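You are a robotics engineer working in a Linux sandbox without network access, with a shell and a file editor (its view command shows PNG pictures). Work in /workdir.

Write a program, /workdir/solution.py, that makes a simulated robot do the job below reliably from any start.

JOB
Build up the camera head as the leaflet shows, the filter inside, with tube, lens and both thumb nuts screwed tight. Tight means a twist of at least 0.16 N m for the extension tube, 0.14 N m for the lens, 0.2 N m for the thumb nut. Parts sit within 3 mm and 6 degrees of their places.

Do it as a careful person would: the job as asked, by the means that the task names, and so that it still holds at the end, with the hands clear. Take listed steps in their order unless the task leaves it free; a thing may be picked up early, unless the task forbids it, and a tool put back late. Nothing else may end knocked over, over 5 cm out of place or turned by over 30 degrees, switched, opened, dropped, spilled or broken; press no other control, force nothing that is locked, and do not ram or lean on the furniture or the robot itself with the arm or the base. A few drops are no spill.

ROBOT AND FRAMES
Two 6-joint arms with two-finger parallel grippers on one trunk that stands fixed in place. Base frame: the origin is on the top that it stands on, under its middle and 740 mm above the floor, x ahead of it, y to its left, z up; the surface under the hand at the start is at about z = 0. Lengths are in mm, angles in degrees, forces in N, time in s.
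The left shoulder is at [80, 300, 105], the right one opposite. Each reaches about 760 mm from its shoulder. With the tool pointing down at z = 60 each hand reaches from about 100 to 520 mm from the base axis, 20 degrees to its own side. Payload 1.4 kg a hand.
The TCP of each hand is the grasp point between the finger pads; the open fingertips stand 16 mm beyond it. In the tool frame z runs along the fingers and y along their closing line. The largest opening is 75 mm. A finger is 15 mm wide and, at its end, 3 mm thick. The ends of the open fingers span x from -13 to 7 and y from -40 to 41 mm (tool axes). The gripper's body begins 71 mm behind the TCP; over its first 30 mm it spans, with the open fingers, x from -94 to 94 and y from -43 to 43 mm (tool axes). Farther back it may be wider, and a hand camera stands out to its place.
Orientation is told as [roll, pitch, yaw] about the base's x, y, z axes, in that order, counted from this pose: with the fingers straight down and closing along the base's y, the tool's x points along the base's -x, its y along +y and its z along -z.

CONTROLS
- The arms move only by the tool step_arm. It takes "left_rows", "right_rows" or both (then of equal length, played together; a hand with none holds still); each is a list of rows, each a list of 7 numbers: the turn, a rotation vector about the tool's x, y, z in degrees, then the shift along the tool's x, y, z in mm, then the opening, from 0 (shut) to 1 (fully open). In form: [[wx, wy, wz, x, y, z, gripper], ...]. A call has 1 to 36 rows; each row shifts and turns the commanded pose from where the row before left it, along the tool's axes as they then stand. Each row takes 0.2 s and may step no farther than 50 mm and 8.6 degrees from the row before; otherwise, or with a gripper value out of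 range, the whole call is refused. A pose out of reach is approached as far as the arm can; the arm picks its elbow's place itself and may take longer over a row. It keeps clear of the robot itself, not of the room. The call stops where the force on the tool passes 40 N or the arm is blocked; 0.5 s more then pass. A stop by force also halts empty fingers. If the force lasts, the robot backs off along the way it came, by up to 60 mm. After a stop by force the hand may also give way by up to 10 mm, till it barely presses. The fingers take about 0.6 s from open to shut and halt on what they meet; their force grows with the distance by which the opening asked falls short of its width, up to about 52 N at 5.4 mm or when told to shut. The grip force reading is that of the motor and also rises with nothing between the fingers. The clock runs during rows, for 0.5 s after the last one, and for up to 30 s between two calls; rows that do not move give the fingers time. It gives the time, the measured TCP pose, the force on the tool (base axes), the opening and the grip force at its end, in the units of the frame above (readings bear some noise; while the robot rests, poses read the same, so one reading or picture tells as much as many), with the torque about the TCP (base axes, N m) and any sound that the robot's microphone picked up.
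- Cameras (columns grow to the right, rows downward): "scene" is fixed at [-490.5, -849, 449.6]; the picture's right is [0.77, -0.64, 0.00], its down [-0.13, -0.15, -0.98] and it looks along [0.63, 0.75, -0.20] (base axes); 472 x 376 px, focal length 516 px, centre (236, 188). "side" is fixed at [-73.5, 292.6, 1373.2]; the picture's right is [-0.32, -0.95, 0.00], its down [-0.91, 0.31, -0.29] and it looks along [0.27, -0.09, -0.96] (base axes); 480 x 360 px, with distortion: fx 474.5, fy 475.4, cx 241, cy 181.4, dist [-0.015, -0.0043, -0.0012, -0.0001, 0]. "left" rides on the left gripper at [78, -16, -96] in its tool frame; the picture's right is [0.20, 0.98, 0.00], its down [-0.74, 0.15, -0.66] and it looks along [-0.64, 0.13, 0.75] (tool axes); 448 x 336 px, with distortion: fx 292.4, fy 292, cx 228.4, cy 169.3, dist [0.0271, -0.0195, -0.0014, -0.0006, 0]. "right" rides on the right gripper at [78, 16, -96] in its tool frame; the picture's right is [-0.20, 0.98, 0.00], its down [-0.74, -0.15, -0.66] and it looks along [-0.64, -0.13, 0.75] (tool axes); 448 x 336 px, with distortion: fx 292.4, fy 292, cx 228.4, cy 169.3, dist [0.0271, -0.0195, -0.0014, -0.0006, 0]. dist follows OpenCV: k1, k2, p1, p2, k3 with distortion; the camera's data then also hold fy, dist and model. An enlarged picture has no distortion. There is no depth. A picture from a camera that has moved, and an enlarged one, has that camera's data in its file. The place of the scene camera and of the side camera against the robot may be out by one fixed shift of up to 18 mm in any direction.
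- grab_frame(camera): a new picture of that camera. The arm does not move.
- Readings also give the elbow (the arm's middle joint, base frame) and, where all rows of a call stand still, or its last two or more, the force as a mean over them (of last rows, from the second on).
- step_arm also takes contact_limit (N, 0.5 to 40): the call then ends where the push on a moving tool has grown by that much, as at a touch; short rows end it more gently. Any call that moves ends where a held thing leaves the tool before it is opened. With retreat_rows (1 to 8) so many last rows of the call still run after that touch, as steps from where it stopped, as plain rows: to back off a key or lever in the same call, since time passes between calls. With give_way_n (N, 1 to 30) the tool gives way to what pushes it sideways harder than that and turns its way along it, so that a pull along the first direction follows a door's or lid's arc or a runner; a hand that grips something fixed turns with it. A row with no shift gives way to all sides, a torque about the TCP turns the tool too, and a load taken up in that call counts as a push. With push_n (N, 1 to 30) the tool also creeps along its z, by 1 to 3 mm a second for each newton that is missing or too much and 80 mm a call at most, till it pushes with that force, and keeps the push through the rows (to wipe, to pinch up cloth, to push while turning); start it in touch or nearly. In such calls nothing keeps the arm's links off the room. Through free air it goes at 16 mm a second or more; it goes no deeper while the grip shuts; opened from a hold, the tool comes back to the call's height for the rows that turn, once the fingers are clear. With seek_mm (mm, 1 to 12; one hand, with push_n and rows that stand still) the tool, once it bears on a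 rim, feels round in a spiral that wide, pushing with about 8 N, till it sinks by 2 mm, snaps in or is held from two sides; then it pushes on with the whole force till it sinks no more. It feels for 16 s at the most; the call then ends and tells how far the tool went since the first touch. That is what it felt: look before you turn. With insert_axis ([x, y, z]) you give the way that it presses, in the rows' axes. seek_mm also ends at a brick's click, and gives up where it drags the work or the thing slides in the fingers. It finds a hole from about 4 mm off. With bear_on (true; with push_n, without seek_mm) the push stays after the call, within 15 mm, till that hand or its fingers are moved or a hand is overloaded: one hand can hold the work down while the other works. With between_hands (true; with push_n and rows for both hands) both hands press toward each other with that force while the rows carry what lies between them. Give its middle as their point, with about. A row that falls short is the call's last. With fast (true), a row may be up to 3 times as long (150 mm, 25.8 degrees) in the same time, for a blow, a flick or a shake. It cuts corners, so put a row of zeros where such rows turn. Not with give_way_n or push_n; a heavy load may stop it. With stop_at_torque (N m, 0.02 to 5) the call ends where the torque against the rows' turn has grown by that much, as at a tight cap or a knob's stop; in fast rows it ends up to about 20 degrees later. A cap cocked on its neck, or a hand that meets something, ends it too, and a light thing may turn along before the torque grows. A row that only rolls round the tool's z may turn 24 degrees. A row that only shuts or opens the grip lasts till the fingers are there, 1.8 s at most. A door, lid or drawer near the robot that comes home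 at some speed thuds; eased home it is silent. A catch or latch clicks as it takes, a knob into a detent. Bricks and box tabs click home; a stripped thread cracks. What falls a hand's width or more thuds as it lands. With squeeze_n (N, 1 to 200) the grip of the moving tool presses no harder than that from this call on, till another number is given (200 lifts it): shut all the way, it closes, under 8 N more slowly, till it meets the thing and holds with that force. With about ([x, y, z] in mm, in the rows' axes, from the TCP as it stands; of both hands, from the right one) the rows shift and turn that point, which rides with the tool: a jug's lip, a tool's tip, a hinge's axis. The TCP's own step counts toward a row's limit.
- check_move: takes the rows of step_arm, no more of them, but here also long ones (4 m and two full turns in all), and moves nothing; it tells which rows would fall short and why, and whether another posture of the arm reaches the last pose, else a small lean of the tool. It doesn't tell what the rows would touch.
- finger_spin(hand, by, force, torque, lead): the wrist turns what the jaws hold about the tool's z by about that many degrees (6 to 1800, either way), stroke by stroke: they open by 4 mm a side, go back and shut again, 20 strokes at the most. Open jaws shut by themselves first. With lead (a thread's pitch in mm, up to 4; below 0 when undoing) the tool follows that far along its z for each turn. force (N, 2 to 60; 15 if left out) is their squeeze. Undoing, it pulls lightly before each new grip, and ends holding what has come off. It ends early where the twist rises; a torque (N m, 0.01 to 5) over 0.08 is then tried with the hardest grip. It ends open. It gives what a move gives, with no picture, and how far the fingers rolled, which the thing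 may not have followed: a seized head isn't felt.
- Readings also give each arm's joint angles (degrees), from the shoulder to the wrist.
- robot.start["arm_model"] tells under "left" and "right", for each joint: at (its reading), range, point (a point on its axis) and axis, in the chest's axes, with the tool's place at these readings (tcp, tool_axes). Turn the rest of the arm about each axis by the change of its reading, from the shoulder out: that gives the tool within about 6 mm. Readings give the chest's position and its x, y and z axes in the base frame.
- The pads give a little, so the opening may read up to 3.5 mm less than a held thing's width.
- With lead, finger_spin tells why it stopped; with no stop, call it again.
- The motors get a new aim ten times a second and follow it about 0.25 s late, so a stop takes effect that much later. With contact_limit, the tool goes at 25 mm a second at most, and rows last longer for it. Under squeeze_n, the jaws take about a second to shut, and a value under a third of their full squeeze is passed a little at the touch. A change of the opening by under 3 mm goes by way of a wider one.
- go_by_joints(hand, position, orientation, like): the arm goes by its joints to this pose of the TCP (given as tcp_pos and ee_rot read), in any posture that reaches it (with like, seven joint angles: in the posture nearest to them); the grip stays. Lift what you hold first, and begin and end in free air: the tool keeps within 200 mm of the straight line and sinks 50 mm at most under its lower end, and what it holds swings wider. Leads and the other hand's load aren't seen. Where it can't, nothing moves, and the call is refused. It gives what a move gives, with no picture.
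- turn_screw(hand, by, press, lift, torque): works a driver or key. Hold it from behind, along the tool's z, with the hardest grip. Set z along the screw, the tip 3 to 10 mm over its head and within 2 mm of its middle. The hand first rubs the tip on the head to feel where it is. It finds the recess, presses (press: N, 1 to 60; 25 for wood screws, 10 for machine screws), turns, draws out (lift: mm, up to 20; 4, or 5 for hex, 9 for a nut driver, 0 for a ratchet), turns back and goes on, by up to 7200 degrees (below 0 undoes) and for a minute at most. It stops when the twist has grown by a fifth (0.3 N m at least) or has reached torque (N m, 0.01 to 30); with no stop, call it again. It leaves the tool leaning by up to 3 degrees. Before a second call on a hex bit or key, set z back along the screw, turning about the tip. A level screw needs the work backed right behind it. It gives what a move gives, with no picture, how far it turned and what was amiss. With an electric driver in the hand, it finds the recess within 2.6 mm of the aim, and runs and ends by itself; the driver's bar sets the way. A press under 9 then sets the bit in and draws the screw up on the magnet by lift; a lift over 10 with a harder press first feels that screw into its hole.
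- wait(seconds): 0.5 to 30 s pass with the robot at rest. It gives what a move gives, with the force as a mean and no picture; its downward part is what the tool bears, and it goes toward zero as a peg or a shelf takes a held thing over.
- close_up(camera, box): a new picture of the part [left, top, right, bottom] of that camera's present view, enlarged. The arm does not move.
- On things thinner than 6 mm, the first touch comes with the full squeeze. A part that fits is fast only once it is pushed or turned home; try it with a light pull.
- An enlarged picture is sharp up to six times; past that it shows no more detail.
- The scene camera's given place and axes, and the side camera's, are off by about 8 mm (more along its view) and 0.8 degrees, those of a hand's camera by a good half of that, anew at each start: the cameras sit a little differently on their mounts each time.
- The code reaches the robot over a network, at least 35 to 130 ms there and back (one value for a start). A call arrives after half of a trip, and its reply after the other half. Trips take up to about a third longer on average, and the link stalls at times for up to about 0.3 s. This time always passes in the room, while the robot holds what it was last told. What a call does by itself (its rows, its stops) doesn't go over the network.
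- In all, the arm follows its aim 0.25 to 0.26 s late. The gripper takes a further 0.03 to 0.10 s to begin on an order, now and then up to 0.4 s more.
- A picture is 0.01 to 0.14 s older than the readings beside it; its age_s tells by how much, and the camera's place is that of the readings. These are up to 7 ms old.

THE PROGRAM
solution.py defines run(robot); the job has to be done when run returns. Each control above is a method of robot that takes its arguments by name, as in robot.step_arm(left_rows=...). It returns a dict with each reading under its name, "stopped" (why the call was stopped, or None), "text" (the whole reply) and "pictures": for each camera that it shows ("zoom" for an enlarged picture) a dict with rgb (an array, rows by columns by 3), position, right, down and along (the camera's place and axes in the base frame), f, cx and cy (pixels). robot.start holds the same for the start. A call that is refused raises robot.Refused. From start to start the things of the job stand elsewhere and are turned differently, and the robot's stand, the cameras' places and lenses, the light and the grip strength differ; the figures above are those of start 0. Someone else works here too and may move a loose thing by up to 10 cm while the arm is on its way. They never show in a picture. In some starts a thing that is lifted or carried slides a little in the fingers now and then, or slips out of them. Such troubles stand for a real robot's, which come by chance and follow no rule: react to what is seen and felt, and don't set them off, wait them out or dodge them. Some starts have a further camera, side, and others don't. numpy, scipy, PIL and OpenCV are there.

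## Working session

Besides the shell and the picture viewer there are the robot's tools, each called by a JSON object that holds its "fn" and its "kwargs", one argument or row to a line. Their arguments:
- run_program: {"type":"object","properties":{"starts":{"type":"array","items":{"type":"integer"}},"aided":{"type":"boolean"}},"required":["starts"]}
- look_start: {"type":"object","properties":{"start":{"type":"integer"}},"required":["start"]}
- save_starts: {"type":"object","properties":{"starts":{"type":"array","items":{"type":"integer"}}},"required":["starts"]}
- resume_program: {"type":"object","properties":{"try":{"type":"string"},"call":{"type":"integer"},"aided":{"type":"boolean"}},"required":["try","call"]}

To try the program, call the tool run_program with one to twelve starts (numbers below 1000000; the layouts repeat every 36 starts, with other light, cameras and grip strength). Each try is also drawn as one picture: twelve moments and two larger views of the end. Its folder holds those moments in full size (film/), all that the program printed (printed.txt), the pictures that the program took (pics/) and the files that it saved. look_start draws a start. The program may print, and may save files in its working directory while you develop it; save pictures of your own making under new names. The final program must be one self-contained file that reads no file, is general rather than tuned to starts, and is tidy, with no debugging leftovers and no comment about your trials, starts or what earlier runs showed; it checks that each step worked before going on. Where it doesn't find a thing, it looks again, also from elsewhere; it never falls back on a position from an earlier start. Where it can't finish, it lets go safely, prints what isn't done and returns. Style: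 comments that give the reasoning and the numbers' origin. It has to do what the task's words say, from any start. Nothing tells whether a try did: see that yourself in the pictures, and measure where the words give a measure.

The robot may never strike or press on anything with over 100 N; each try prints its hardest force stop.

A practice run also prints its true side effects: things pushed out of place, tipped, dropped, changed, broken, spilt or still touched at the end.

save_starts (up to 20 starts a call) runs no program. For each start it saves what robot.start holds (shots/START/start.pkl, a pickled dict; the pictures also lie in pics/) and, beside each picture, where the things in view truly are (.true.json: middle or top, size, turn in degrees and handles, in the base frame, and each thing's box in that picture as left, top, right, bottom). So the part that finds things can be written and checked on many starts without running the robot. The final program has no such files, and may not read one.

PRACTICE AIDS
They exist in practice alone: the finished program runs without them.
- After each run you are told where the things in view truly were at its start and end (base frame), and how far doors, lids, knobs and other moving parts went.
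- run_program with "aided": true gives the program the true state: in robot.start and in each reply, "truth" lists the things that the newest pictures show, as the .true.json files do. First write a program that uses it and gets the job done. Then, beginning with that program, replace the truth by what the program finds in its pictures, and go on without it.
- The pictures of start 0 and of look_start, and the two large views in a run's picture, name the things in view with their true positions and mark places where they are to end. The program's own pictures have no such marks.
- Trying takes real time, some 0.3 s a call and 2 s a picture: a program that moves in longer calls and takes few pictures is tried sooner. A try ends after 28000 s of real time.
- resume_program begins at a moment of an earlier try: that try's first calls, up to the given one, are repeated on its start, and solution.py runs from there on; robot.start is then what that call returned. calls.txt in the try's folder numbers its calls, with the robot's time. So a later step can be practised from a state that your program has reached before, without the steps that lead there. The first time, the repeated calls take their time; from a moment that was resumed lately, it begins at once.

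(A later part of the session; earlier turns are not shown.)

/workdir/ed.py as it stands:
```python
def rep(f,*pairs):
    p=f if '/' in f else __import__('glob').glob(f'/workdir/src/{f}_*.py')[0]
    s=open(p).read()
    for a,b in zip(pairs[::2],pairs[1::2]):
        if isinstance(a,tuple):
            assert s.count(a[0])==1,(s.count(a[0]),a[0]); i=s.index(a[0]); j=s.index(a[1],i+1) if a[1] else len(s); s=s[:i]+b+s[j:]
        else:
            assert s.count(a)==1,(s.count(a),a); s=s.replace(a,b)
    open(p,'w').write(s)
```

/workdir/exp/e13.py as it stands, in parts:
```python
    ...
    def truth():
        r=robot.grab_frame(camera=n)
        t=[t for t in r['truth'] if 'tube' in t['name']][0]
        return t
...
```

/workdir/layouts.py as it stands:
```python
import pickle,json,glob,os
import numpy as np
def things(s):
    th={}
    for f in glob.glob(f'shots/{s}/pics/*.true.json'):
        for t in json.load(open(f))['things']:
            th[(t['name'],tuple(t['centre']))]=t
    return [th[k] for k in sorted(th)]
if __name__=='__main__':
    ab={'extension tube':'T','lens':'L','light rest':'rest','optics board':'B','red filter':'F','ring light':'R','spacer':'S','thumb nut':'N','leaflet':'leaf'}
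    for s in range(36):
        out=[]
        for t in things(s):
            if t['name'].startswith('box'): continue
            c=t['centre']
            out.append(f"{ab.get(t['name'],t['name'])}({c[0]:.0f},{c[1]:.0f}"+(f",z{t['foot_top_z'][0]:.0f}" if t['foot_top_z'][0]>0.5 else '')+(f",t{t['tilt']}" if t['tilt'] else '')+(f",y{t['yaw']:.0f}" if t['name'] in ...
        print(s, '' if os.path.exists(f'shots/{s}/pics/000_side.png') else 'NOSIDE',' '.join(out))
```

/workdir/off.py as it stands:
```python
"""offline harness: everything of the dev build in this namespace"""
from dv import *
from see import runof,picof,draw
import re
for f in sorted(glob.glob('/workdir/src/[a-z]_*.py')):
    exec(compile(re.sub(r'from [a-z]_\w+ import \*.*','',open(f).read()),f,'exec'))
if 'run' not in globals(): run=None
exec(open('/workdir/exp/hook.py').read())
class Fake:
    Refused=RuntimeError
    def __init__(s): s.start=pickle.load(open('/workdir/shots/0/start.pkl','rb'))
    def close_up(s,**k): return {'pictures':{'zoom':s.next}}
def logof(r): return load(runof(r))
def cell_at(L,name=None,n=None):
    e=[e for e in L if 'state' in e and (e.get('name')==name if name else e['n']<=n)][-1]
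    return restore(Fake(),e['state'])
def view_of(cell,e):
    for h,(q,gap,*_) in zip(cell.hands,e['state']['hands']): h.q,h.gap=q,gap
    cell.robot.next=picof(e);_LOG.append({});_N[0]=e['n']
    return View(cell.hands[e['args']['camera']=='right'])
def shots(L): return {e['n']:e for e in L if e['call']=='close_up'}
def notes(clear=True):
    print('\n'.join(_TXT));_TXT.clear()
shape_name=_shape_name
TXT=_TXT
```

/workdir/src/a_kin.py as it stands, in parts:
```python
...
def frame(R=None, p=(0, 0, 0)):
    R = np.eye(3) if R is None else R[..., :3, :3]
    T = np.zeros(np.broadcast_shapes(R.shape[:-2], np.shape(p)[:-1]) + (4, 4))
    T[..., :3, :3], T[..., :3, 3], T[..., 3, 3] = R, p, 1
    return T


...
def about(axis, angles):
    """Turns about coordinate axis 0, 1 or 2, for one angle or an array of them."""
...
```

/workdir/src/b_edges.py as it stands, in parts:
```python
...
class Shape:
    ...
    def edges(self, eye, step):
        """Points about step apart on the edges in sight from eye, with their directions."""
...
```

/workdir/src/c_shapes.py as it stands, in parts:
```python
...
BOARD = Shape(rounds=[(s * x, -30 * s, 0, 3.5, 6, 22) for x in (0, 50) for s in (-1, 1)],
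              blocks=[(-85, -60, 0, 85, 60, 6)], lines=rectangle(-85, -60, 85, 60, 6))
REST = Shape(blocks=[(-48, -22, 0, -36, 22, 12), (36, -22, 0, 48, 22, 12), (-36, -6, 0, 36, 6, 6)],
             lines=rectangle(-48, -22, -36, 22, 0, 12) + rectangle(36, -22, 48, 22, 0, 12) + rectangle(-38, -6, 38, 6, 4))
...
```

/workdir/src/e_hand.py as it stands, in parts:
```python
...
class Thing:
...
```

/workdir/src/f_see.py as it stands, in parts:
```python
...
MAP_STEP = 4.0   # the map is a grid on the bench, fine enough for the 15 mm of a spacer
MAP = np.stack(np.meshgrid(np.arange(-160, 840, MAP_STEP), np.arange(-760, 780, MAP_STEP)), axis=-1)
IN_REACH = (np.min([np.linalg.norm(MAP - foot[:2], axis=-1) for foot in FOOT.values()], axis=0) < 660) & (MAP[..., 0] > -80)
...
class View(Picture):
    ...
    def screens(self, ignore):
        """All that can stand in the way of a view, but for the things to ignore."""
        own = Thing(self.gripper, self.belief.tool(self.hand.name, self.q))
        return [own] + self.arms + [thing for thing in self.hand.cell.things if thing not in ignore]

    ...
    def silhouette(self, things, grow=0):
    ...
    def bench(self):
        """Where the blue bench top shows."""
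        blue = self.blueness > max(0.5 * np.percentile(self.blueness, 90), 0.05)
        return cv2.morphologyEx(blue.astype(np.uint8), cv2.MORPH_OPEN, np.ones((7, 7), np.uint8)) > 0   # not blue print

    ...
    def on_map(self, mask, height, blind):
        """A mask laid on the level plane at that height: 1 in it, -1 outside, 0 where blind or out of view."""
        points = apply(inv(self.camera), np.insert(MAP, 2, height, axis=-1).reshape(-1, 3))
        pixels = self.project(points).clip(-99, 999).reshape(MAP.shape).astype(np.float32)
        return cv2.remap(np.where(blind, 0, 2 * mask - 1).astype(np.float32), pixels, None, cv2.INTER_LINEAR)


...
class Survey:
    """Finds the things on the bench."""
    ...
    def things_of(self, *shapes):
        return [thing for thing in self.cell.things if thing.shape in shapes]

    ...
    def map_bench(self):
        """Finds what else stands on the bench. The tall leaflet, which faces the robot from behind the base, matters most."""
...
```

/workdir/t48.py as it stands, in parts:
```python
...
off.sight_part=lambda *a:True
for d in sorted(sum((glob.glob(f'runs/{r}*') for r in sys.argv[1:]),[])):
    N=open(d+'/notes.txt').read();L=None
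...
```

```bash
cd /workdir; cat src/h_work.py
```

```text
from g_plan import *  #DEV


# ----------------------------------------------------------------------------
# Taking, carrying and fitting parts.
# ----------------------------------------------------------------------------
PAD_FRICTION = 0.47   # the jaws slip on a knurled rim at this times their squeeze times its diameter
TWIST_DOUBT = 0.26    # N m; the joints' friction adds up to about 0.15 to the twist that is read
HOME = 1.3            # a part seen lower than this over its place is down; heights are seen to about 0.6 mm
# N m. While running down, the jaws slip before a crossed thread can come to harm, and a stroke stops at a
# rise that is just over the joints' friction. For tightening they hold a little more than is to be read.
RUNNING_SLIP, RUNNING_STOP, TIGHTENING_SLIP = 0.3, 0.08, 0.65


class Lost(Trouble):
    """A part is not where it was."""


def unspun(pose, like):
    """A round part's pose, turned about its own axis to be as near as can be to another."""
    return frame(turn_onto(like[:3, 2], pose[:3, 2]) @ like[:3, :3], pose[:3, 3])


def offset(part, seat, cell):
    """How far a part is from its seat, in the camera base's axes."""
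    return (inv(cell.base.pose) @ part.pose)[:3, 3] - seat.pose[:3, 3]


def is_seated(part, seat, cell):
    """Whether a part is down in its place or, if it has a thread, on the start of that."""
    x, y, z = offset(part, seat, cell)
    if not seat.entry:   # a place on the bench
        return np.hypot(x, y) < 15
    return np.hypot(x, y) < 3 and z < (seat.inside + 0.5 if seat.twist else 2.2) and angle_between(part.pose[:3, 2], UP) < 5


def check_grip(hand, kind):
    if abs(hand.gap + 1 - kind.width) > 3.5:   # the pads give, so the gap reads a little short
        raise Trouble(f"the jaws did not shut squarely on the {kind.name}")


def take(part, plan):
    """Grips and lifts a part. It is looked at three times on the way down, as someone may have moved it."""
    hand, kind = plan.hand, part.kind

    def look(doubt):
        before = part.pose
        if hidden_from(hand, hand.pose, part, part.pose) > 0.5:   # then the base, which hides it, has to guide the hand
            sight_base(hand)
        elif not sight_part(hand, part, doubt):
            raise Lost(f"the {kind.name} is not where it was")
        if kind is not RING_LIGHT:
            part.pose = unspun(part.pose, before)
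        part.pose = levelled(part.pose, apply(part.pose @ plan.grip, PAD))
        return part.pose @ plan.grip

    hand.other.park()
    hand.opening = plan.opening
    hand.travel(hand.postures(shifted(part.pose @ plan.grip, plan.hover * UP)))
    tool = look(15)
    above = min(apply(part.pose, kind.shape.corners)[:, 2].max() + 10 - apply(tool, PAD)[2], plan.hover)
    hand.line(shifted(tool, above * UP), 2 * GENTLE)
    tool = look(4)
    hand.settle(shifted(tool, above * UP), PAD, 1.5, 2.5)
    hand.line(shifted(tool, UP), GENTLE)
    tool = look(3)
    hand.settle(tool, PAD, 0.8, 0.8)
    hand.ease_off()
    hand.set_jaws(0)
    check_grip(hand, kind)
    hand.load, hand.origin = part, (shifted(hand.pose, plan.aside + plan.hover * UP), plan.hover, lowest(part))
    hand.belief.restart("held", inv(plan.grip), [2, 2, 2, 1.5, 1.5, 1.5])
    if plan.aside.any():
        hand.glide(hand.postures(shifted(tool, np.array([8 * UP, 12 * UP + plan.aside]))), GENTLE)
    hand.line(shifted(tool, plan.aside + plan.hover * UP), 2 * GENTLE)


def sight_load(hand, tipped=False):
    """Learns how the load sits in the fingers. With tipped, it may have swung far since it was last seen.

    Between flat pads it can only slide along them and tip about the closing line.
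    """
    part, belief, found = hand.load, hand.belief, []
    before, doubt = belief.pose("held"), 8 if tipped else 3
    view = View(hand, apply(part.pose, part.shape.corners), doubt + 2)
    for tip in range(-48, 49, 12) if tipped else [0]:
        poses = [hand.pose @ turned_about(before, about(1, tip + more), PAD) for more in (0, -4, 4)]
        fit = view.measure(part, doubt, poses)
        held = belief.pose((hand.name, "mount")) @ fit.pose
        between = abs(apply(held, part.shape.middle)[1]) < 3.5 and abs(held[1, 2]) < np.sin(np.radians(5))
        if between and convincing(view, part.kind, fit):
            found.append((fit.merit * (1 - abs(tip) / 300), held))
    if not found:
        if tipped:
            raise Trouble(f"the {part.kind.name} does not show in the fingers")
        return sight_load(hand, True)
    held = max(found, key=lambda item: item[0])[1]
    note('held moved', difference(unspun(held, before), before))  #DEV
    belief.restart("held", held if part.kind is RING_LIGHT else unspun(held, before), [0] * 6)
    hand.cell.refresh()


class Putting:
    """Carries a held part to its seat, lowers it there and lets go."""

    def __init__(self, part, plan):
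        self.part, self.hand, self.seat, self.end = part, plan.hand, plan.seat, plan.end
        self.cell = plan.hand.cell

    @property
    def held(self):
        return self.cell.belief.pose("held")

    @property
    def goal(self):
        return self.cell.base.pose @ self.seat.pose

    @property
    def height(self):
        return offset(self.part, self.seat, self.cell)[2]

    def tool_at(self, lift):
        goal, planned = self.goal, self.end @ self.held
        if self.part.kind is not RING_LIGHT:
            goal = unspun(goal, planned)
        elif goal[:3, 0] @ planned[:3, 0] < 0:
            goal = goal @ frame(about(2, 180))
        return shifted(goal, lift * UP) @ inv(self.held)

    def carry(self):
        hand, part, seat = self.hand, self.part, self.seat
        hand.travel(hand.postures(self.tool_at(seat.entry + 20)))
        if seat.entry:
            sight_base(hand)
        sight_load(hand, tipped=True)
        if ease_at(hand, part, seat, self.tool_at(0)) < -1:   # it has shifted in the fingers: come from another side
            spins = np.array([0, 180]) if part.kind is RING_LIGHT else SPINS
            ends = self.goal @ frame(about(2, spins)) @ inv(self.held)
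            worth = ease_at(hand, part, seat, ends)
            note('SHIFTED', worth.max())  #DEV
            if worth.max() < -1:
                raise Trouble(f"the {part.kind.name} has shifted too far in the fingers")
            self.end = ends[worth.argmax()]
            hand.travel(hand.postures(self.tool_at(seat.entry + 20)))

    def line_up(self):
        for _ in range(4):
            self.hand.settle(self.tool_at(self.seat.entry + 2.5), self.held[:3, 3], 0.4)
            sight_base(self.hand)
            sight_load(self.hand)
            x, y, z = offset(self.part, self.seat, self.cell)
            note('OFFER', np.array([x, y, z - self.seat.entry]), 'askew', difference(self.tool_at(0), self.hand.pose)[:3])  #DEV
            if np.hypot(x, y) < 0.7 and z < self.seat.entry + 4:
                break

    def lower(self):
        """Down till the part sinks no more. The arm gives by about 1 mm a newton, so short steps are gentle."""
        seat, stalls = self.seat, 0
        while stalls < (2 if self.height > seat.rest + 0.8 else 1) and self.height > seat.rest - 1.5:
            before = self.height
            if seat.rest + 7 < before < seat.entry - 3:   # sliding down a stud
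                self.hand.line(self.tool_at(max(before - min(seat.entry - before + 4, 20), seat.rest + 2)), GENTLE)
            else:
                self.hand.inch(self.held[:3, 3], -(4 + 1.5 * stalls) * UP, learning=0)
            stalls = 0 if self.height < before - 0.5 else stalls + 1
            note('LOWER', offset(self.part, seat, self.cell), self.cell.last[self.hand.name + '_force'])  #DEV

    def feel_round(self):
        """Slides the part to and fro over the middle of its seat, each time another way and farther, till it sinks.

        Pressing makes the arm shy to one side, so what each slide falls short by is added to the next.
        """
        sunk, shy = max(self.seat.inside, self.height - 4), np.zeros(3)
        for k in range(14):
            goal = self.goal[:3, 3] + about(2, 150 * k)[:, 0] * (0.5 + 0.12 * k) * (k > 0)
            self.hand.inch(self.held[:3, 3], np.r_[(goal + shy - self.part.pose[:3, 3])[:2], -3], learning=0)
            shy = np.clip(shy + 0.5 * (goal - self.part.pose[:3, 3]), -2.5, 2.5)
            note('FELT', offset(self.part, self.seat, self.cell))  #DEV
            if self.height < sunk:
                break

    def run(self):
        self.carry()
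        for allowance in (0, 0.6, 1.1):   # a part that keeps stalling just short is in, but for the error of its height
            self.hand.line(self.tool_at(self.seat.entry + 4), GENTLE)
            if self.seat.entry:
                self.line_up()
                checkpoint('offered ' + self.part.kind.name)  #DEV
            self.lower()
            if self.height > self.seat.inside:
                self.feel_round()
                self.lower()
            sight_load(self.hand)
            note('DOWN', offset(self.part, self.seat, self.cell))  #DEV
            if self.height < self.seat.inside + allowance:
                return let_go(self.hand)
        raise Trouble(f"the {self.part.kind.name} does not go in")


def put_back(hand):
    """Sets the load down where it was taken."""
    lifted, hover, floor = hand.origin
    height, on_base = hand.pose[2, 3], hand.cell.base.distance(hand.load.middle) < 35 and lowest(hand.load) > PLATE_TOP
    withdraw(hand, 10)
    if hand.pose[2, 3] > height + 3 or not on_base:   # else it has caught on its thread, and stays there
        withdraw(hand, STUD_TOP + 15 - lowest(hand.load))
        hand.travel(hand.postures(lifted))
        hand.line(shifted(lifted, -min(lowest(hand.load) - floor, hover) * UP), GENTLE)
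    let_go(hand)


def let_go(hand):
    hand.ease_off()
    part, hand.load = hand.load, None
    hand.set_jaws(part.kind.width + LOOSE)


def withdraw(hand, lift=HOVER):
    """Straight up, as far as the wrist allows."""
    path = hand.postures(np.array([shifted(hand.pose, z * UP) for z in np.arange(4, max(lift, 4) + 1, 4)]))
    path = path[np.cumprod(hand.margin(path) > 0) > 0]
    if len(path):
        hand.glide(path, 2 * GENTLE)


class Screwing:
    """Turns a part down its thread with strokes of the whole arm, as the leaning wrist can't roll about the thread's axis."""

    def __init__(self, cell, part, seat):
        self.cell, self.part, self.seat, self.kind = cell, part, seat, part.kind
        options = [(*plan_strokes(hand, part, seat), hand) for hand in cell.hands]
        worth, self.lean, self.spins, self.hand = max(options, key=lambda option: option[0])
        if not worth:
            raise HemmedIn(f"no hand has room to turn the {self.kind.name}")
        self.middle, self.height = np.median(self.spins), seat.rest
        note('STROKES', self.hand.name, self.lean, self.spins[0], self.spins[-1])  #DEV

    def tools(self, spins, lift=0.0):
        at_seat = self.cell.base.pose @ self.seat.pose @ grip(self.kind.grip_height, spins, self.lean)
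        return shifted(at_seat, (self.height + lift) * UP)

    @property
    def spin(self):
        return self.middle + wrap(heading((inv(self.cell.base.pose) @ self.hand.pose)[:3, 1]) - 90 - self.middle)

    def look(self):
        if not (sight_part(self.hand, self.part, 3) and is_seated(self.part, self.seat, self.cell)):
            return False
        self.height = np.clip(offset(self.part, self.seat, self.cell)[2], 0, self.seat.rest + 1)
        note('HEIGHT', offset(self.part, self.seat, self.cell))  #DEV
        return True

    def swing_to(self, spin):
        """Round the part with open jaws."""
        self.hand.opening, self.hand.squeeze = self.kind.width + LOOSE, FIRM
        spins = np.linspace(self.spin, spin, int(abs(spin - self.spin) / 7.5) + 2)[1:]
        self.hand.play(self.hand.postures(self.tools(spins)), jaws_first=True)

    def turn(self, spins, slip, **stop):
        """Through these spins, with a grip that slips at that twist."""
        hand = self.hand
        shutting, hand.opening, hand.squeeze = hand.opening > 0, 0, slip / (PAD_FRICTION * self.kind.width / 1000)
        return hand.play(hand.postures(self.tools(spins, -0.5)), jaws_first=shutting, **stop)

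    def run_down(self):
        """Light strokes till the part meets its shoulder. A thread that binds higher up is turned back and started anew."""
        hand, binds = self.hand, 0
        for count in range(int((self.seat.rest / 0.75 + 3) * 360 / np.ptp(self.spins))):   # no pitch is under 0.75 mm
            self.swing_to(self.spins[0])
            rise = RUNNING_STOP + 0.03 * min(binds, 3)   # what seemed a bind may have been this arm's friction
            stopped = self.turn(self.spins[1:], RUNNING_SLIP, stop_at_torque=rise)["stopped"]
            note('STROKE', self.spins[0] - self.spin, self.cell.last[hand.name + "_torque"][2], hand.gap)  #DEV
            check_grip(hand, self.kind)
            if stopped or count % 3 == 2:
                hand.set_jaws(self.kind.width + LOOSE)
                if binds:
                    sight_base(hand)
                self.look()
            if stopped:
                hand.synchronise()
                if self.height < HOME:
                    return
                binds += 1
                if binds % 2 == 0:
                    self.swing_to(self.spins[-1])
                    self.turn(self.spins[-2::-1], RUNNING_SLIP)
        raise Trouble(f"the {self.kind.name} does not run down its thread")

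    def tighten(self):
        """One slow stroke; whether the part got tight in it.

        From the shoulder on, the twist climbs over some 30 degrees. It is read at rest, and has to be there twice.
        """
        reached = 0
        self.swing_to(min(self.middle + 32, self.spins[0]))
        for spin in np.arange(self.spin - 4, max(self.middle - 32, self.spins[-1]), -4):
            twist = self.turn(np.array([spin]), TIGHTENING_SLIP)[self.hand.name + "_torque"][2]
            note('TIGHTEN', self.spin, twist, self.hand.gap)  #DEV
            reached += twist > self.seat.twist + TWIST_DOUBT
            if reached == 2:
                break
        self.hand.opening, self.hand.squeeze = self.kind.width + LOOSE, FIRM
        self.hand.ease_off()
        return reached == 2

    def run(self):
        hand = self.hand
        hand.opening = self.kind.width + LOOSE
        hand.travel(hand.postures(self.tools(self.middle, HOVER)))
        sight_base(hand)
        if not self.look():
            raise Lost(f"the {self.kind.name} is not on its thread")
        hand.line(self.tools(self.middle), 2 * GENTLE)
        sight_base(hand)
        try:
            for _ in range(5):
                self.run_down()
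                checkpoint('snug ' + self.kind.name)  #DEV
                if self.tighten():
                    break
            else:
                raise Trouble(f"the {self.kind.name} does not get tight")
        finally:
            self.swing_to(self.middle)   # the way out is free here
        sight_base(hand)
        if not self.look() or self.height > 1.5 * HOME:
            raise Trouble(f"the {self.kind.name} does not show on its shoulder")
        withdraw(hand)
```

```bash
cd /workdir; python3 - <<'E'
from ed import rep
rep('f',
'''class View(Picture):
''','''class Clutter:
    """The shape of unknown things on a patch of the map, taken to be a little higher than a box of gloves."""
    corners = np.array([(*MAP[0, 0], 0), (*MAP[-1, -1], 75)])

    def __init__(self, patch):
        self.room = cv2.distanceTransform((~patch).astype(np.uint8), cv2.DIST_L2, 3).clip(0, 99) * MAP_STEP

    def distance(self, points):
        nearest = points.clip(*self.corners)
        columns, rows, _ = ((nearest - self.corners[0]) / MAP_STEP).round().astype(int).T
        return np.hypot(self.room[rows, columns], points[:, 2] - nearest[:, 2])


class View(Picture):
''',
'''    def find_outlined(self, shape, height, yaws, kind=None, area=IN_REACH):
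        """Finds a large thing by the patch of bench that it covers, and checks it by its edges."""
        known = self.things_of(BOARD, REST) if kind else []
        maps = np.array([view.on_map(~view.bench, height, view.silhouette(view.screens(known), 2)) for view in self.views])
        covered = maps.sum(axis=0) / (abs(maps).sum(axis=0) + 0.3)
''','''    def covered(self, height, ignore=()):
        """Over the map at that height, from 1 where all pictures show something unknown to -1 where all show the bench."""
        maps = np.array([view.on_map(~view.bench, height, view.silhouette(view.screens(ignore), 2)) for view in self.views])
        return maps.sum(axis=0) / (abs(maps).sum(axis=0) + 0.3)

    def find_outlined(self, shape, height, yaws, kind=None, area=IN_REACH):
        """Finds a large thing by the patch of bench that it covers, and checks it by its edges."""
        covered = self.covered(height, self.things_of(BOARD, REST) if kind else [])
''',
'''        self.cell.unmapped.clear()
''','''        # What else covers the bench both low and high, and is broader than any part, stays out of bounds.
        bulky = ((self.covered(0) > 0.3) & (self.covered(50) > 0.3)).astype(np.uint8)
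        bulky = cv2.morphologyEx(bulky, cv2.MORPH_OPEN, np.ones((int(76 / MAP_STEP),) * 2, np.uint8))
        self.cell.unmapped = [Thing(Clutter((bulky > 0) & ~by_the_base & (MAP[..., 0] > 120)), frame())]
''')
E
grep -n "def sweep_of" -A8 *.py | head -20
cat > t59.py <<'E'
from off import *
from layouts import things as truth
def sweep_of(L,cell):
    S=shots(L);n=[e['n'] for e in L if e.get('name')=='mapped'][0]
    es=[e for k,e in S.items() if k<=n and e['state']['hands'][e['args']['camera']=='right'][1]<10][-8:]
    return [view_of(cell,e) for e in es]
tiles=[]
for d in sorted(sum((glob.glob(f'runs/{r}*') for r in sys.argv[1:]),[])):
    L=logof(d[5:]);s=int(d.split('start')[1])%36
    cell=cell_at(L,'mapped');sv=Survey(cell);sv.views=sweep_of(L,cell)
    sv.find_outlined=lambda *a,**k:None;sv.sweep=lambda o:None
    sv.map_bench();room=cell.unmapped[0].shape.room
    im=np.dstack([(sv.covered(0)+1)*80,(sv.covered(50)+1)*80,255*(room==0)]).astype(np.uint8)
    px=lambda p:((np.asarray(p)[...,:2]-MAP[0,0])/MAP_STEP).round().astype(np.int32)
    worst=None;least=999
    for t in truth(s):
        c=np.array(t['centre']);sz=np.array(t['size'])
        if 'glove' in t['name']:
            P=c+np.array([(a,b,1) for a,b in((-1,-1),(1,-1),(1,1),(-1,1))])*sz/2@about(2,t['yaw']).T
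            cv2.polylines(im,[px(P)],True,(0,0,0),1);worst=cell.unmapped[0].distance(P).round()
    parts=[t for t in cell_at(L,'found').things if t.kind]
    for t in parts: cv2.circle(im,px(t.middle),2,(255,255,255),-1)
    print(d[5:],s,'box corners',worst,'nearest part',cell.unmapped[0].distance(np.array([t.middle for t in parts])).min().round(),flush=True)
    cv2.putText(im,str(s),(5,20),0,.6,(255,255,255),1);tiles.append(im)
tiles=tiles[:12]+[0*tiles[0]]*(12-len(tiles))
cv2.imwrite('v/a.png',np.vstack([np.hstack(tiles[:6]),np.hstack(tiles[6:])]))
E
python3 t59.py 039
```

```text
t28.py:2:def sweep_of(L,cell,lo=6,hi=30):
t28.py-3-    S=shots(L);return [view_of(cell,e) for n,e in S.items() if lo<n<hi and e['args']['box']==[0,0,448,336] and e['state']['hands'][e['args']['camera']=='right'][1]<10]
t28.py-4-if __name__=='__main__':
t28.py-5-  rows=[]
t28.py-6-  for r,p,kind in (('021_start114',(212,212,15),EXTENSION_TUBE),('021_start118',(414,-98,8),THUMB_NUT)):
t28.py-7-    L=logof(r);cell=cell_at(L,'mapped');V=sweep_of(L,cell);row=[]
t28.py-8-    for v in V:
t28.py-9-        c=v.project(apply(inv(v.camera),np.array([p],float)))[0].round().astype(int)
t28.py-10-        if not(20<c[0]<428 and 20<c[1]<316): continue
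039_start121368 12 box corners [ 0. 15. 11.  0.] nearest part 218.0
039_start229750 34 box corners [19. 11.  0.  0.] nearest part 212.0
039_start239681 29 box corners [ 0. 19. 11.  0.] nearest part 179.0
039_start519845 5 box corners [ 0. 46.  0.  0.] nearest part 301.0
039_start639117 9 box corners [ 4. 32. 19.  0.] nearest part 289.0
039_start664322 14 box corners [11.  9.  4.  0.] nearest part 131.0
039_start705882 30 box corners None nearest part 383.0
039_start826078 22 box corners [15.  8.  0.  0.] nearest part 213.0
039_start834382 10 box corners [4. 9. 8. 0.] nearest part 291.0
039_start88415 35 box corners None nearest part 255.0
039_start93615 15 box corners [ 0. 15. 11.  0.] nearest part 283.0
039_start99076 4 box corners [ 0. 15.  8.  0.] nearest part 286.0
```

View /workdir/v/a.png

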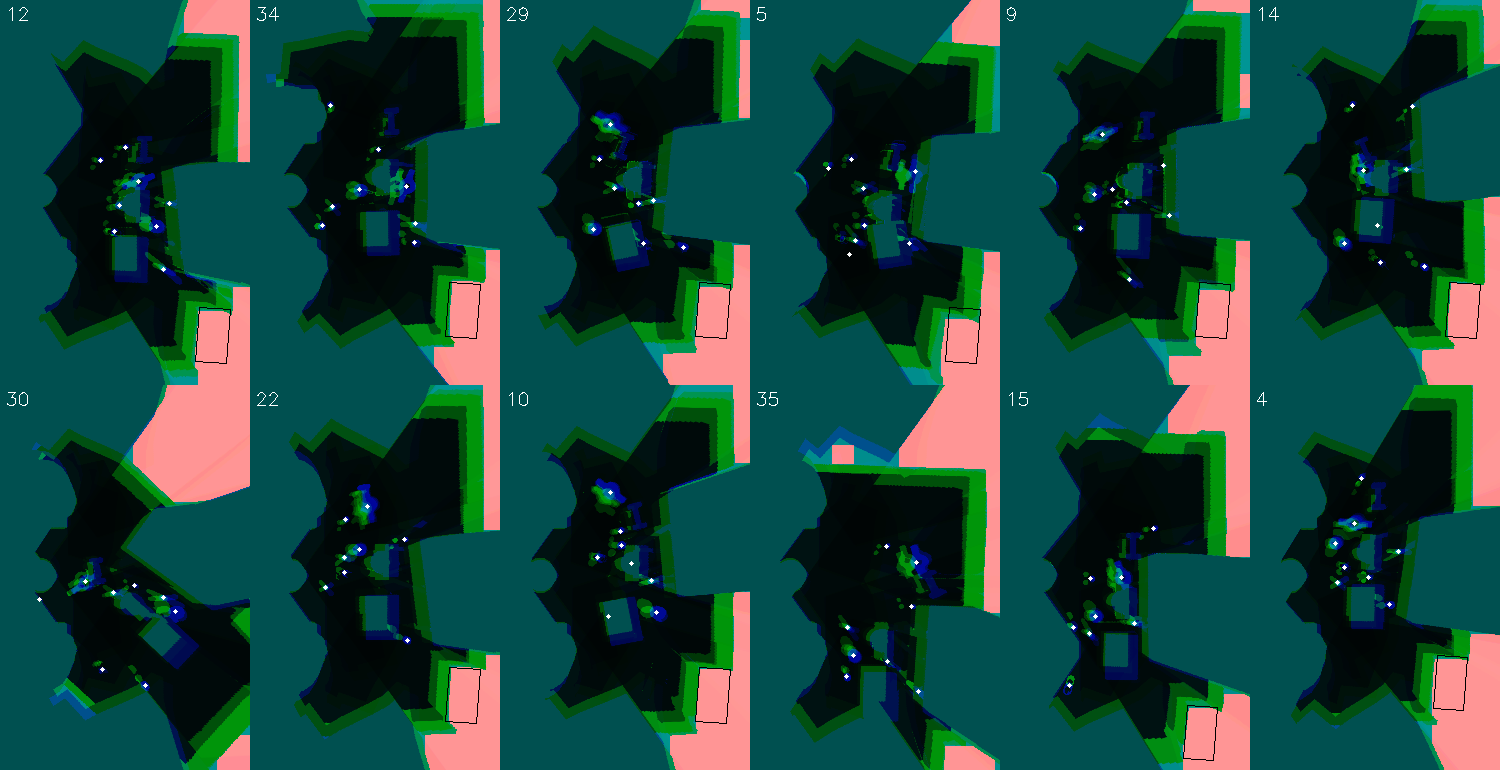

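```bash
cd /workdir; python3 - <<'E'
from ed import rep
rep('f',
'''        # What else covers the bench both low and high, and is broader than any part, stays out of bounds.
        bulky = ((self.covered(0) > 0.3) & (self.covered(50) > 0.3)).astype(np.uint8)
        bulky = cv2.morphologyEx(bulky, cv2.MORPH_OPEN, np.ones((int(76 / MAP_STEP),) * 2, np.uint8))
''','''        # Whatever else shows both low and high over more than a part's breadth stays out of bounds, with 20 mm to spare.
        bulky = ((self.covered(0) > 0.3) & (self.covered(50) > 0.3)).astype(np.uint8)
        bulky = cv2.dilate(cv2.erode(bulky, None, iterations=int(36 / MAP_STEP)), None, iterations=int(56 / MAP_STEP))
''')
E
python3 t59.py 036 037 035 034 2>&1 | cut -c1-90
```

```text
034_start118648 28 box corners None nearest part 140.0
034_start151985 29 box corners [0. 4. 0. 0.] nearest part 156.0
034_start200435 23 box corners None nearest part 328.0
034_start21540 12 box corners [0. 0. 0. 0.] nearest part 191.0
034_start328162 22 box corners [0. 0. 0. 0.] nearest part 185.0
034_start40279 31 box corners [ 0. 11.  0.  0.] nearest part 263.0
034_start426486 30 box corners None nearest part 361.0
034_start491051 11 box corners None nearest part 288.0
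034_start530829 9 box corners [0. 8. 0. 0.] nearest part 260.0
034_start784340 8 box corners None nearest part 210.0
034_start848265 33 box corners [0. 0. 0. 0.] nearest part 116.0
034_start905507 35 box corners None nearest part 225.0
Traceback (most recent call last):
  File "/workdir/t59.py", line 10, in <module>
    cell=cell_at(L,'mapped');sv=Survey(cell);sv.views=sweep_of(L,cell)
  File "/workdir/off.py", line 15, in cell_at
    e=[e for e in L if 'state' in e and (e.get('name')==name if name else e['n']<=n)][-1]
      ~~~~~~~~~~~~~~~~~~~~~~~~~~~~~~~~~~~~~~~~~~~~~~~~~~~~~~~~~~~~~~~~~~~~~~~~~~~~~~~^^^^
IndexError: list index out of range
```

```bash
cd /workdir; cat runs/040_start547699/printed.txt; awk '{print}' runs/040_start547699/calls.txt | sed -n 140,330p | awk '{printf "%s:%s:%s ", $1,$2,substr($4,1,2)}'
```

```text
the extension tube is not where it was; trying again
the left arm stopped in row 9 (left hand): the held thing left the tool; the commanded pose is now the measured one; trying again
the extension tube is not where it was; trying again
the extension tube is not where it was; trying again
the extension tube is not where it was; trying again
the extension tube is not where it was; trying again
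the extension tube is not where it was; trying again
the extension tube is not where it was; trying again
the spacer does not show where it was put; trying again
140:306.8:st 141:307.5:go 142:314.8:st 143:314.9:cl 144:316.0:st 145:318.1:st 146:323.1:st 147:323.9:go 148:329.6:st 149:329.6:cl 150:335.4:st 151:336.1:go 152:338.3:st 153:338.4:cl 154:340.8:st 155:340.8:cl 156:343.2:st 157:343.3:cl 158:345.6:st 159:345.7:cl 160:349.9:st 161:350.7:go 162:353.2:st 163:353.3:cl 164:355.7:st 165:355.7:cl 166:358.1:st 167:358.2:cl 168:360.8:st 169:360.8:cl 170:365.0:st 171:365.8:go 172:370.7:st 173:370.8:cl 174:371.5:cl 175:376.3:st 176:377.1:go 177:383.1:st 178:383.2:cl 179:385.3:st 180:385.4:cl 181:387.3:st 182:387.4:cl 183:388.4:st 184:390.4:st 185:392.6:st 186:395.0:st 187:395.8:go 188:396.8:st 189:398.9:st 190:402.9:st 191:403.7:go 192:408.3:st 193:408.4:cl 194:412.1:st 195:412.9:go 196:414.5:st 197:414.6:cl 198:417.5:st 199:417.5:cl 200:420.0:st 201:420.1:cl 202:422.5:st 203:422.5:cl 204:426.7:st 205:427.5:go 206:430.2:st 207:430.2:cl 208:432.6:st 209:432.7:cl 210:434.9:st 211:434.9:cl 212:437.3:st 213:437.4:cl 214:441.6:st 215:442.3:go 216:446.7:st 217:446.8:cl 218:447.9:cl 219:452.7:st 220:453.5:go 221:464.6:st 222:464.6:cl 223:465.8:st 224:467.9:st 225:472.9:st 226:473.7:go 227:478.0:st 228:478.0:cl 229:482.4:st 230:483.2:go 231:494.0:st 232:494.0:cl 233:495.2:st 234:497.4:st 235:502.4:st 236:503.1:go 237:507.8:st 238:507.8:cl 239:512.8:st 240:513.6:go 241:549.8:st 242:549.8:cl 243:551.2:st 244:553.4:st 245:559.6:st 246:560.4:go 247:564.5:st 248:564.5:cl 249:568.8:st 250:569.5:go 251:605.3:st 252:605.4:cl 253:606.6:st 254:608.7:st 255:614.5:st 256:615.3:go 257:619.6:st 258:619.6:cl 259:624.0:st 260:624.8:go 261:662.6:st 262:664.3:st 263:664.6:cl 264:665.7:st 265:667.9:st 266:675.8:st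 267:677.3:st 268:678.1:go 269:686.1:st 270:687.2:st 271:687.3:cl 272:695.4:st 273:696.1:st 274:696.9:go 275:726.8:st 276:726.8:cl 277:728.6:st 278:728.7:cl 279:729.9:st 280:732.1:st 281:738.1:st 282:738.9:go 283:744.3:st 284:744.4:cl 285:749.9:st 286:750.6:go 287:753.1:st 288:753.2:cl 289:755.6:st 290:755.6:cl 291:758.0:st 292:758.1:cl 293:760.4:st 294:760.5:cl 295:764.7:st 296:765.5:go 297:766.9:st 298:766.9:cl 299:769.8:st 300:769.9:cl 301:772.2:st 302:772.3:cl 303:774.5:st 304:774.5:cl 305:778.8:st 306:779.5:go 307:784.0:st 308:784.1:cl 309:794.3:st 310:794.4:cl 311:795.1:cl 312:803.1:st 313:804.9:st 314:805.6:go 315:813.4:st 316:813.4:cl 317:815.2:st 318:815.2:cl 319:817.7:st 320:817.8:cl 321:818.9:st 322:819.9:st 323:821.6:st 324:823.8:st 325:834.7:st 326:837.9:st 327:837.9:cl 328:838.2:cl 329:841.6:st 330:843.0:st 
```

View /workdir/runs/040_start547699/film.png

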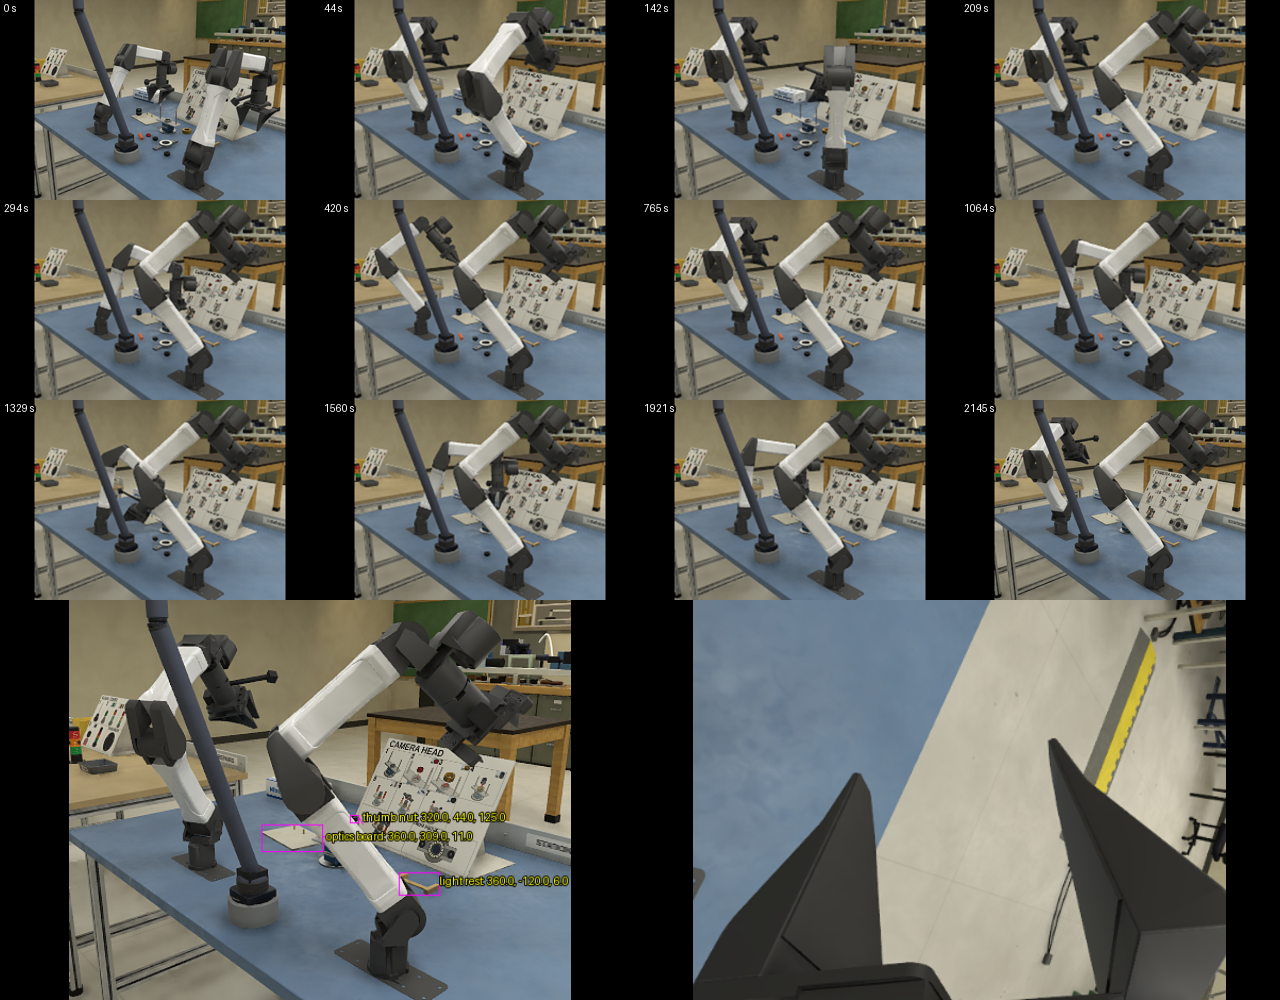

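```bash
cd /workdir; python3 - <<'E'
import glob,cv2,numpy as np
d='runs/040_start547699'
calls=[l.split() for l in open(d+'/calls.txt')]
cl=[int(c[0]) for c in calls if c[3]=='close_up']
pics=sorted(glob.glob(d+'/pics/*_zoom.png'),key=lambda p:int(p.split('/')[-1].split('_')[0]))
print(len(cl),len(pics))
T=[]
for n in (217,218,222,228,232,242,252,263,276,278,284,310):
    im=cv2.imread(pics[cl.index(n)]);im=cv2.resize(im,(360,270));cv2.putText(im,str(n),(5,20),0,.7,(0,255,255),2);T.append(im)
cv2.imwrite('v/a.png',np.vstack([np.hstack(T[i:i+4]) for i in (0,4,8)]))
E
python3 t59.py 036 037 2>&1 | cut -c1-90
```

```text
218 218
036_start147925 1 box corners [8. 0. 0. 0.] nearest part 246.0
036_start233 17 box corners None nearest part 188.0
036_start275740 16 box corners [0. 0. 0. 0.] nearest part 207.0
036_start289249 25 box corners [0. 0. 0. 0.] nearest part 213.0
036_start310045 13 box corners [0. 0. 0. 0.] nearest part 344.0
036_start318243 3 box corners [0. 0. 0. 0.] nearest part 349.0
036_start40279 31 box corners [0. 8. 0. 0.] nearest part 261.0
036_start491051 11 box corners None nearest part 283.0
036_start514896 24 box corners None nearest part 261.0
036_start680036 32 box corners [0. 0. 0. 0.] nearest part 320.0
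036_start784340 8 box corners None nearest part 210.0
036_start848265 33 box corners [0. 4. 0. 0.] nearest part 117.0
037_start106418 2 box corners [0. 4. 0. 0.] nearest part 165.0
037_start141966 18 box corners [11.  4.  0.  0.] nearest part 282.0
037_start219335 23 box corners None nearest part 323.0
037_start245396 20 box corners [15.  0.  0.  0.] nearest part 137.0
037_start269731 19 box corners [0. 0. 0. 0.] nearest part 222.0
037_start310742 26 box corners [11.  0.  0.  0.] nearest part 169.0
037_start382845 21 box corners [0. 0. 0. 0.] nearest part 333.0
037_start394639 7 box corners [0. 0. 0. 0.] nearest part 287.0
037_start557604 0 box corners None nearest part 216.0
037_start633498 6 box corners [0. 0. 0. 0.] nearest part 294.0
037_start653571 27 box corners [4. 0. 0. 0.] nearest part 217.0
037_start922240 28 box corners None nearest part 140.0
```

View /workdir/v/a.png

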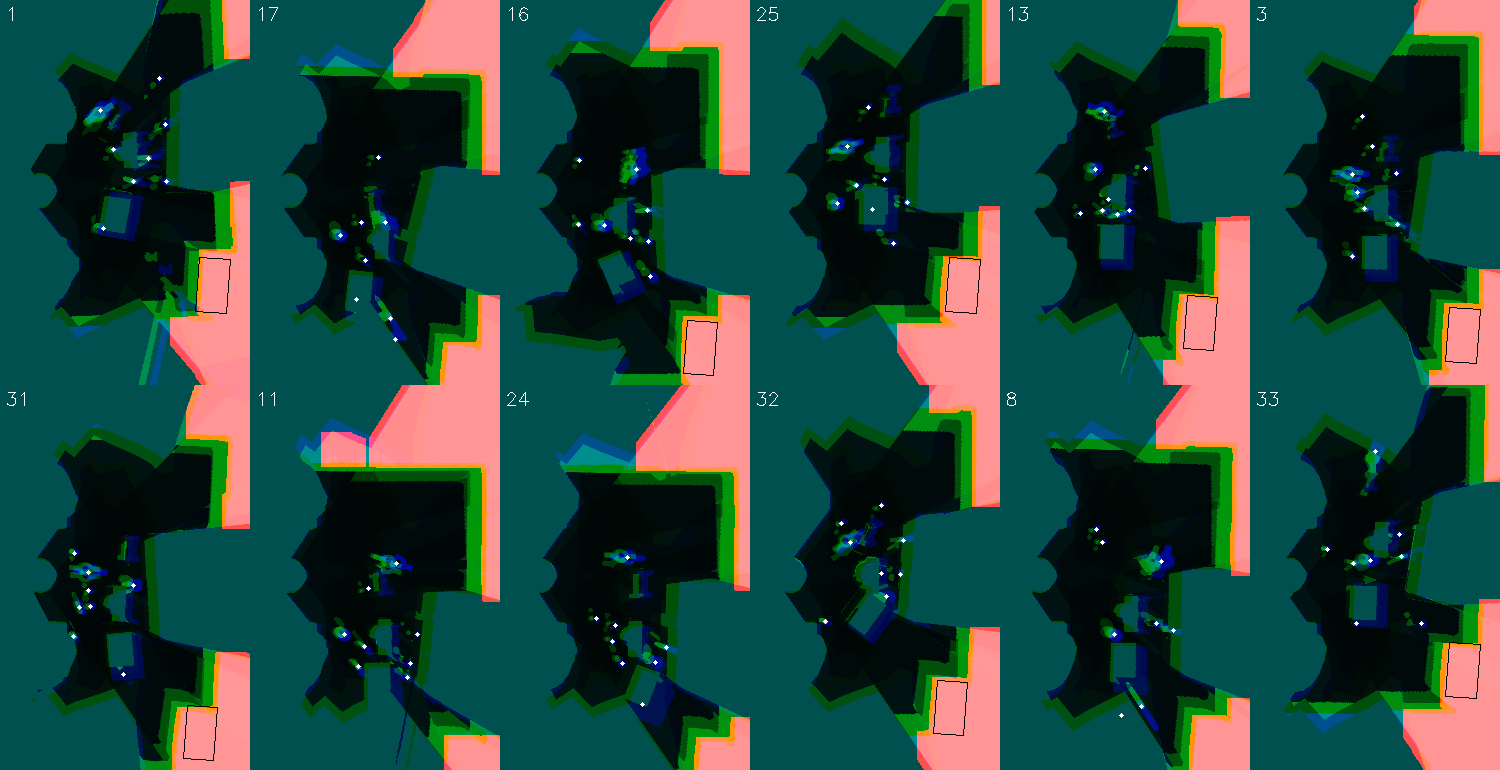

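```bash
cd /workdir; cat > pm.py <<'E'
import glob,cv2,sys,numpy as np
d='runs/'+sys.argv[1]
calls=[l.split() for l in open(d+'/calls.txt')]
cl=[int(c[0]) for c in calls if c[3]=='close_up']
pics=sorted(glob.glob(d+'/pics/*_zoom.png'),key=lambda p:int(p.split('/')[-1].split('_')[0]))
T=[]
for n in map(int,sys.argv[2:]):
    im=cv2.imread(pics[cl.index(n)]);im=cv2.resize(im,(360,270));cv2.putText(im,str(n),(5,20),0,.7,(0,255,255),2);T.append(im)
T+=[0*T[0]]*(-len(T)%4)
cv2.imwrite('v/b.png',np.vstack([np.hstack(T[i:i+4]) for i in range(0,len(T),4)]))
E
python3 pm.py 040_start547699 217 218 222 228 232 242 252 263 276 278 284 310
```

```text
(no output)
```

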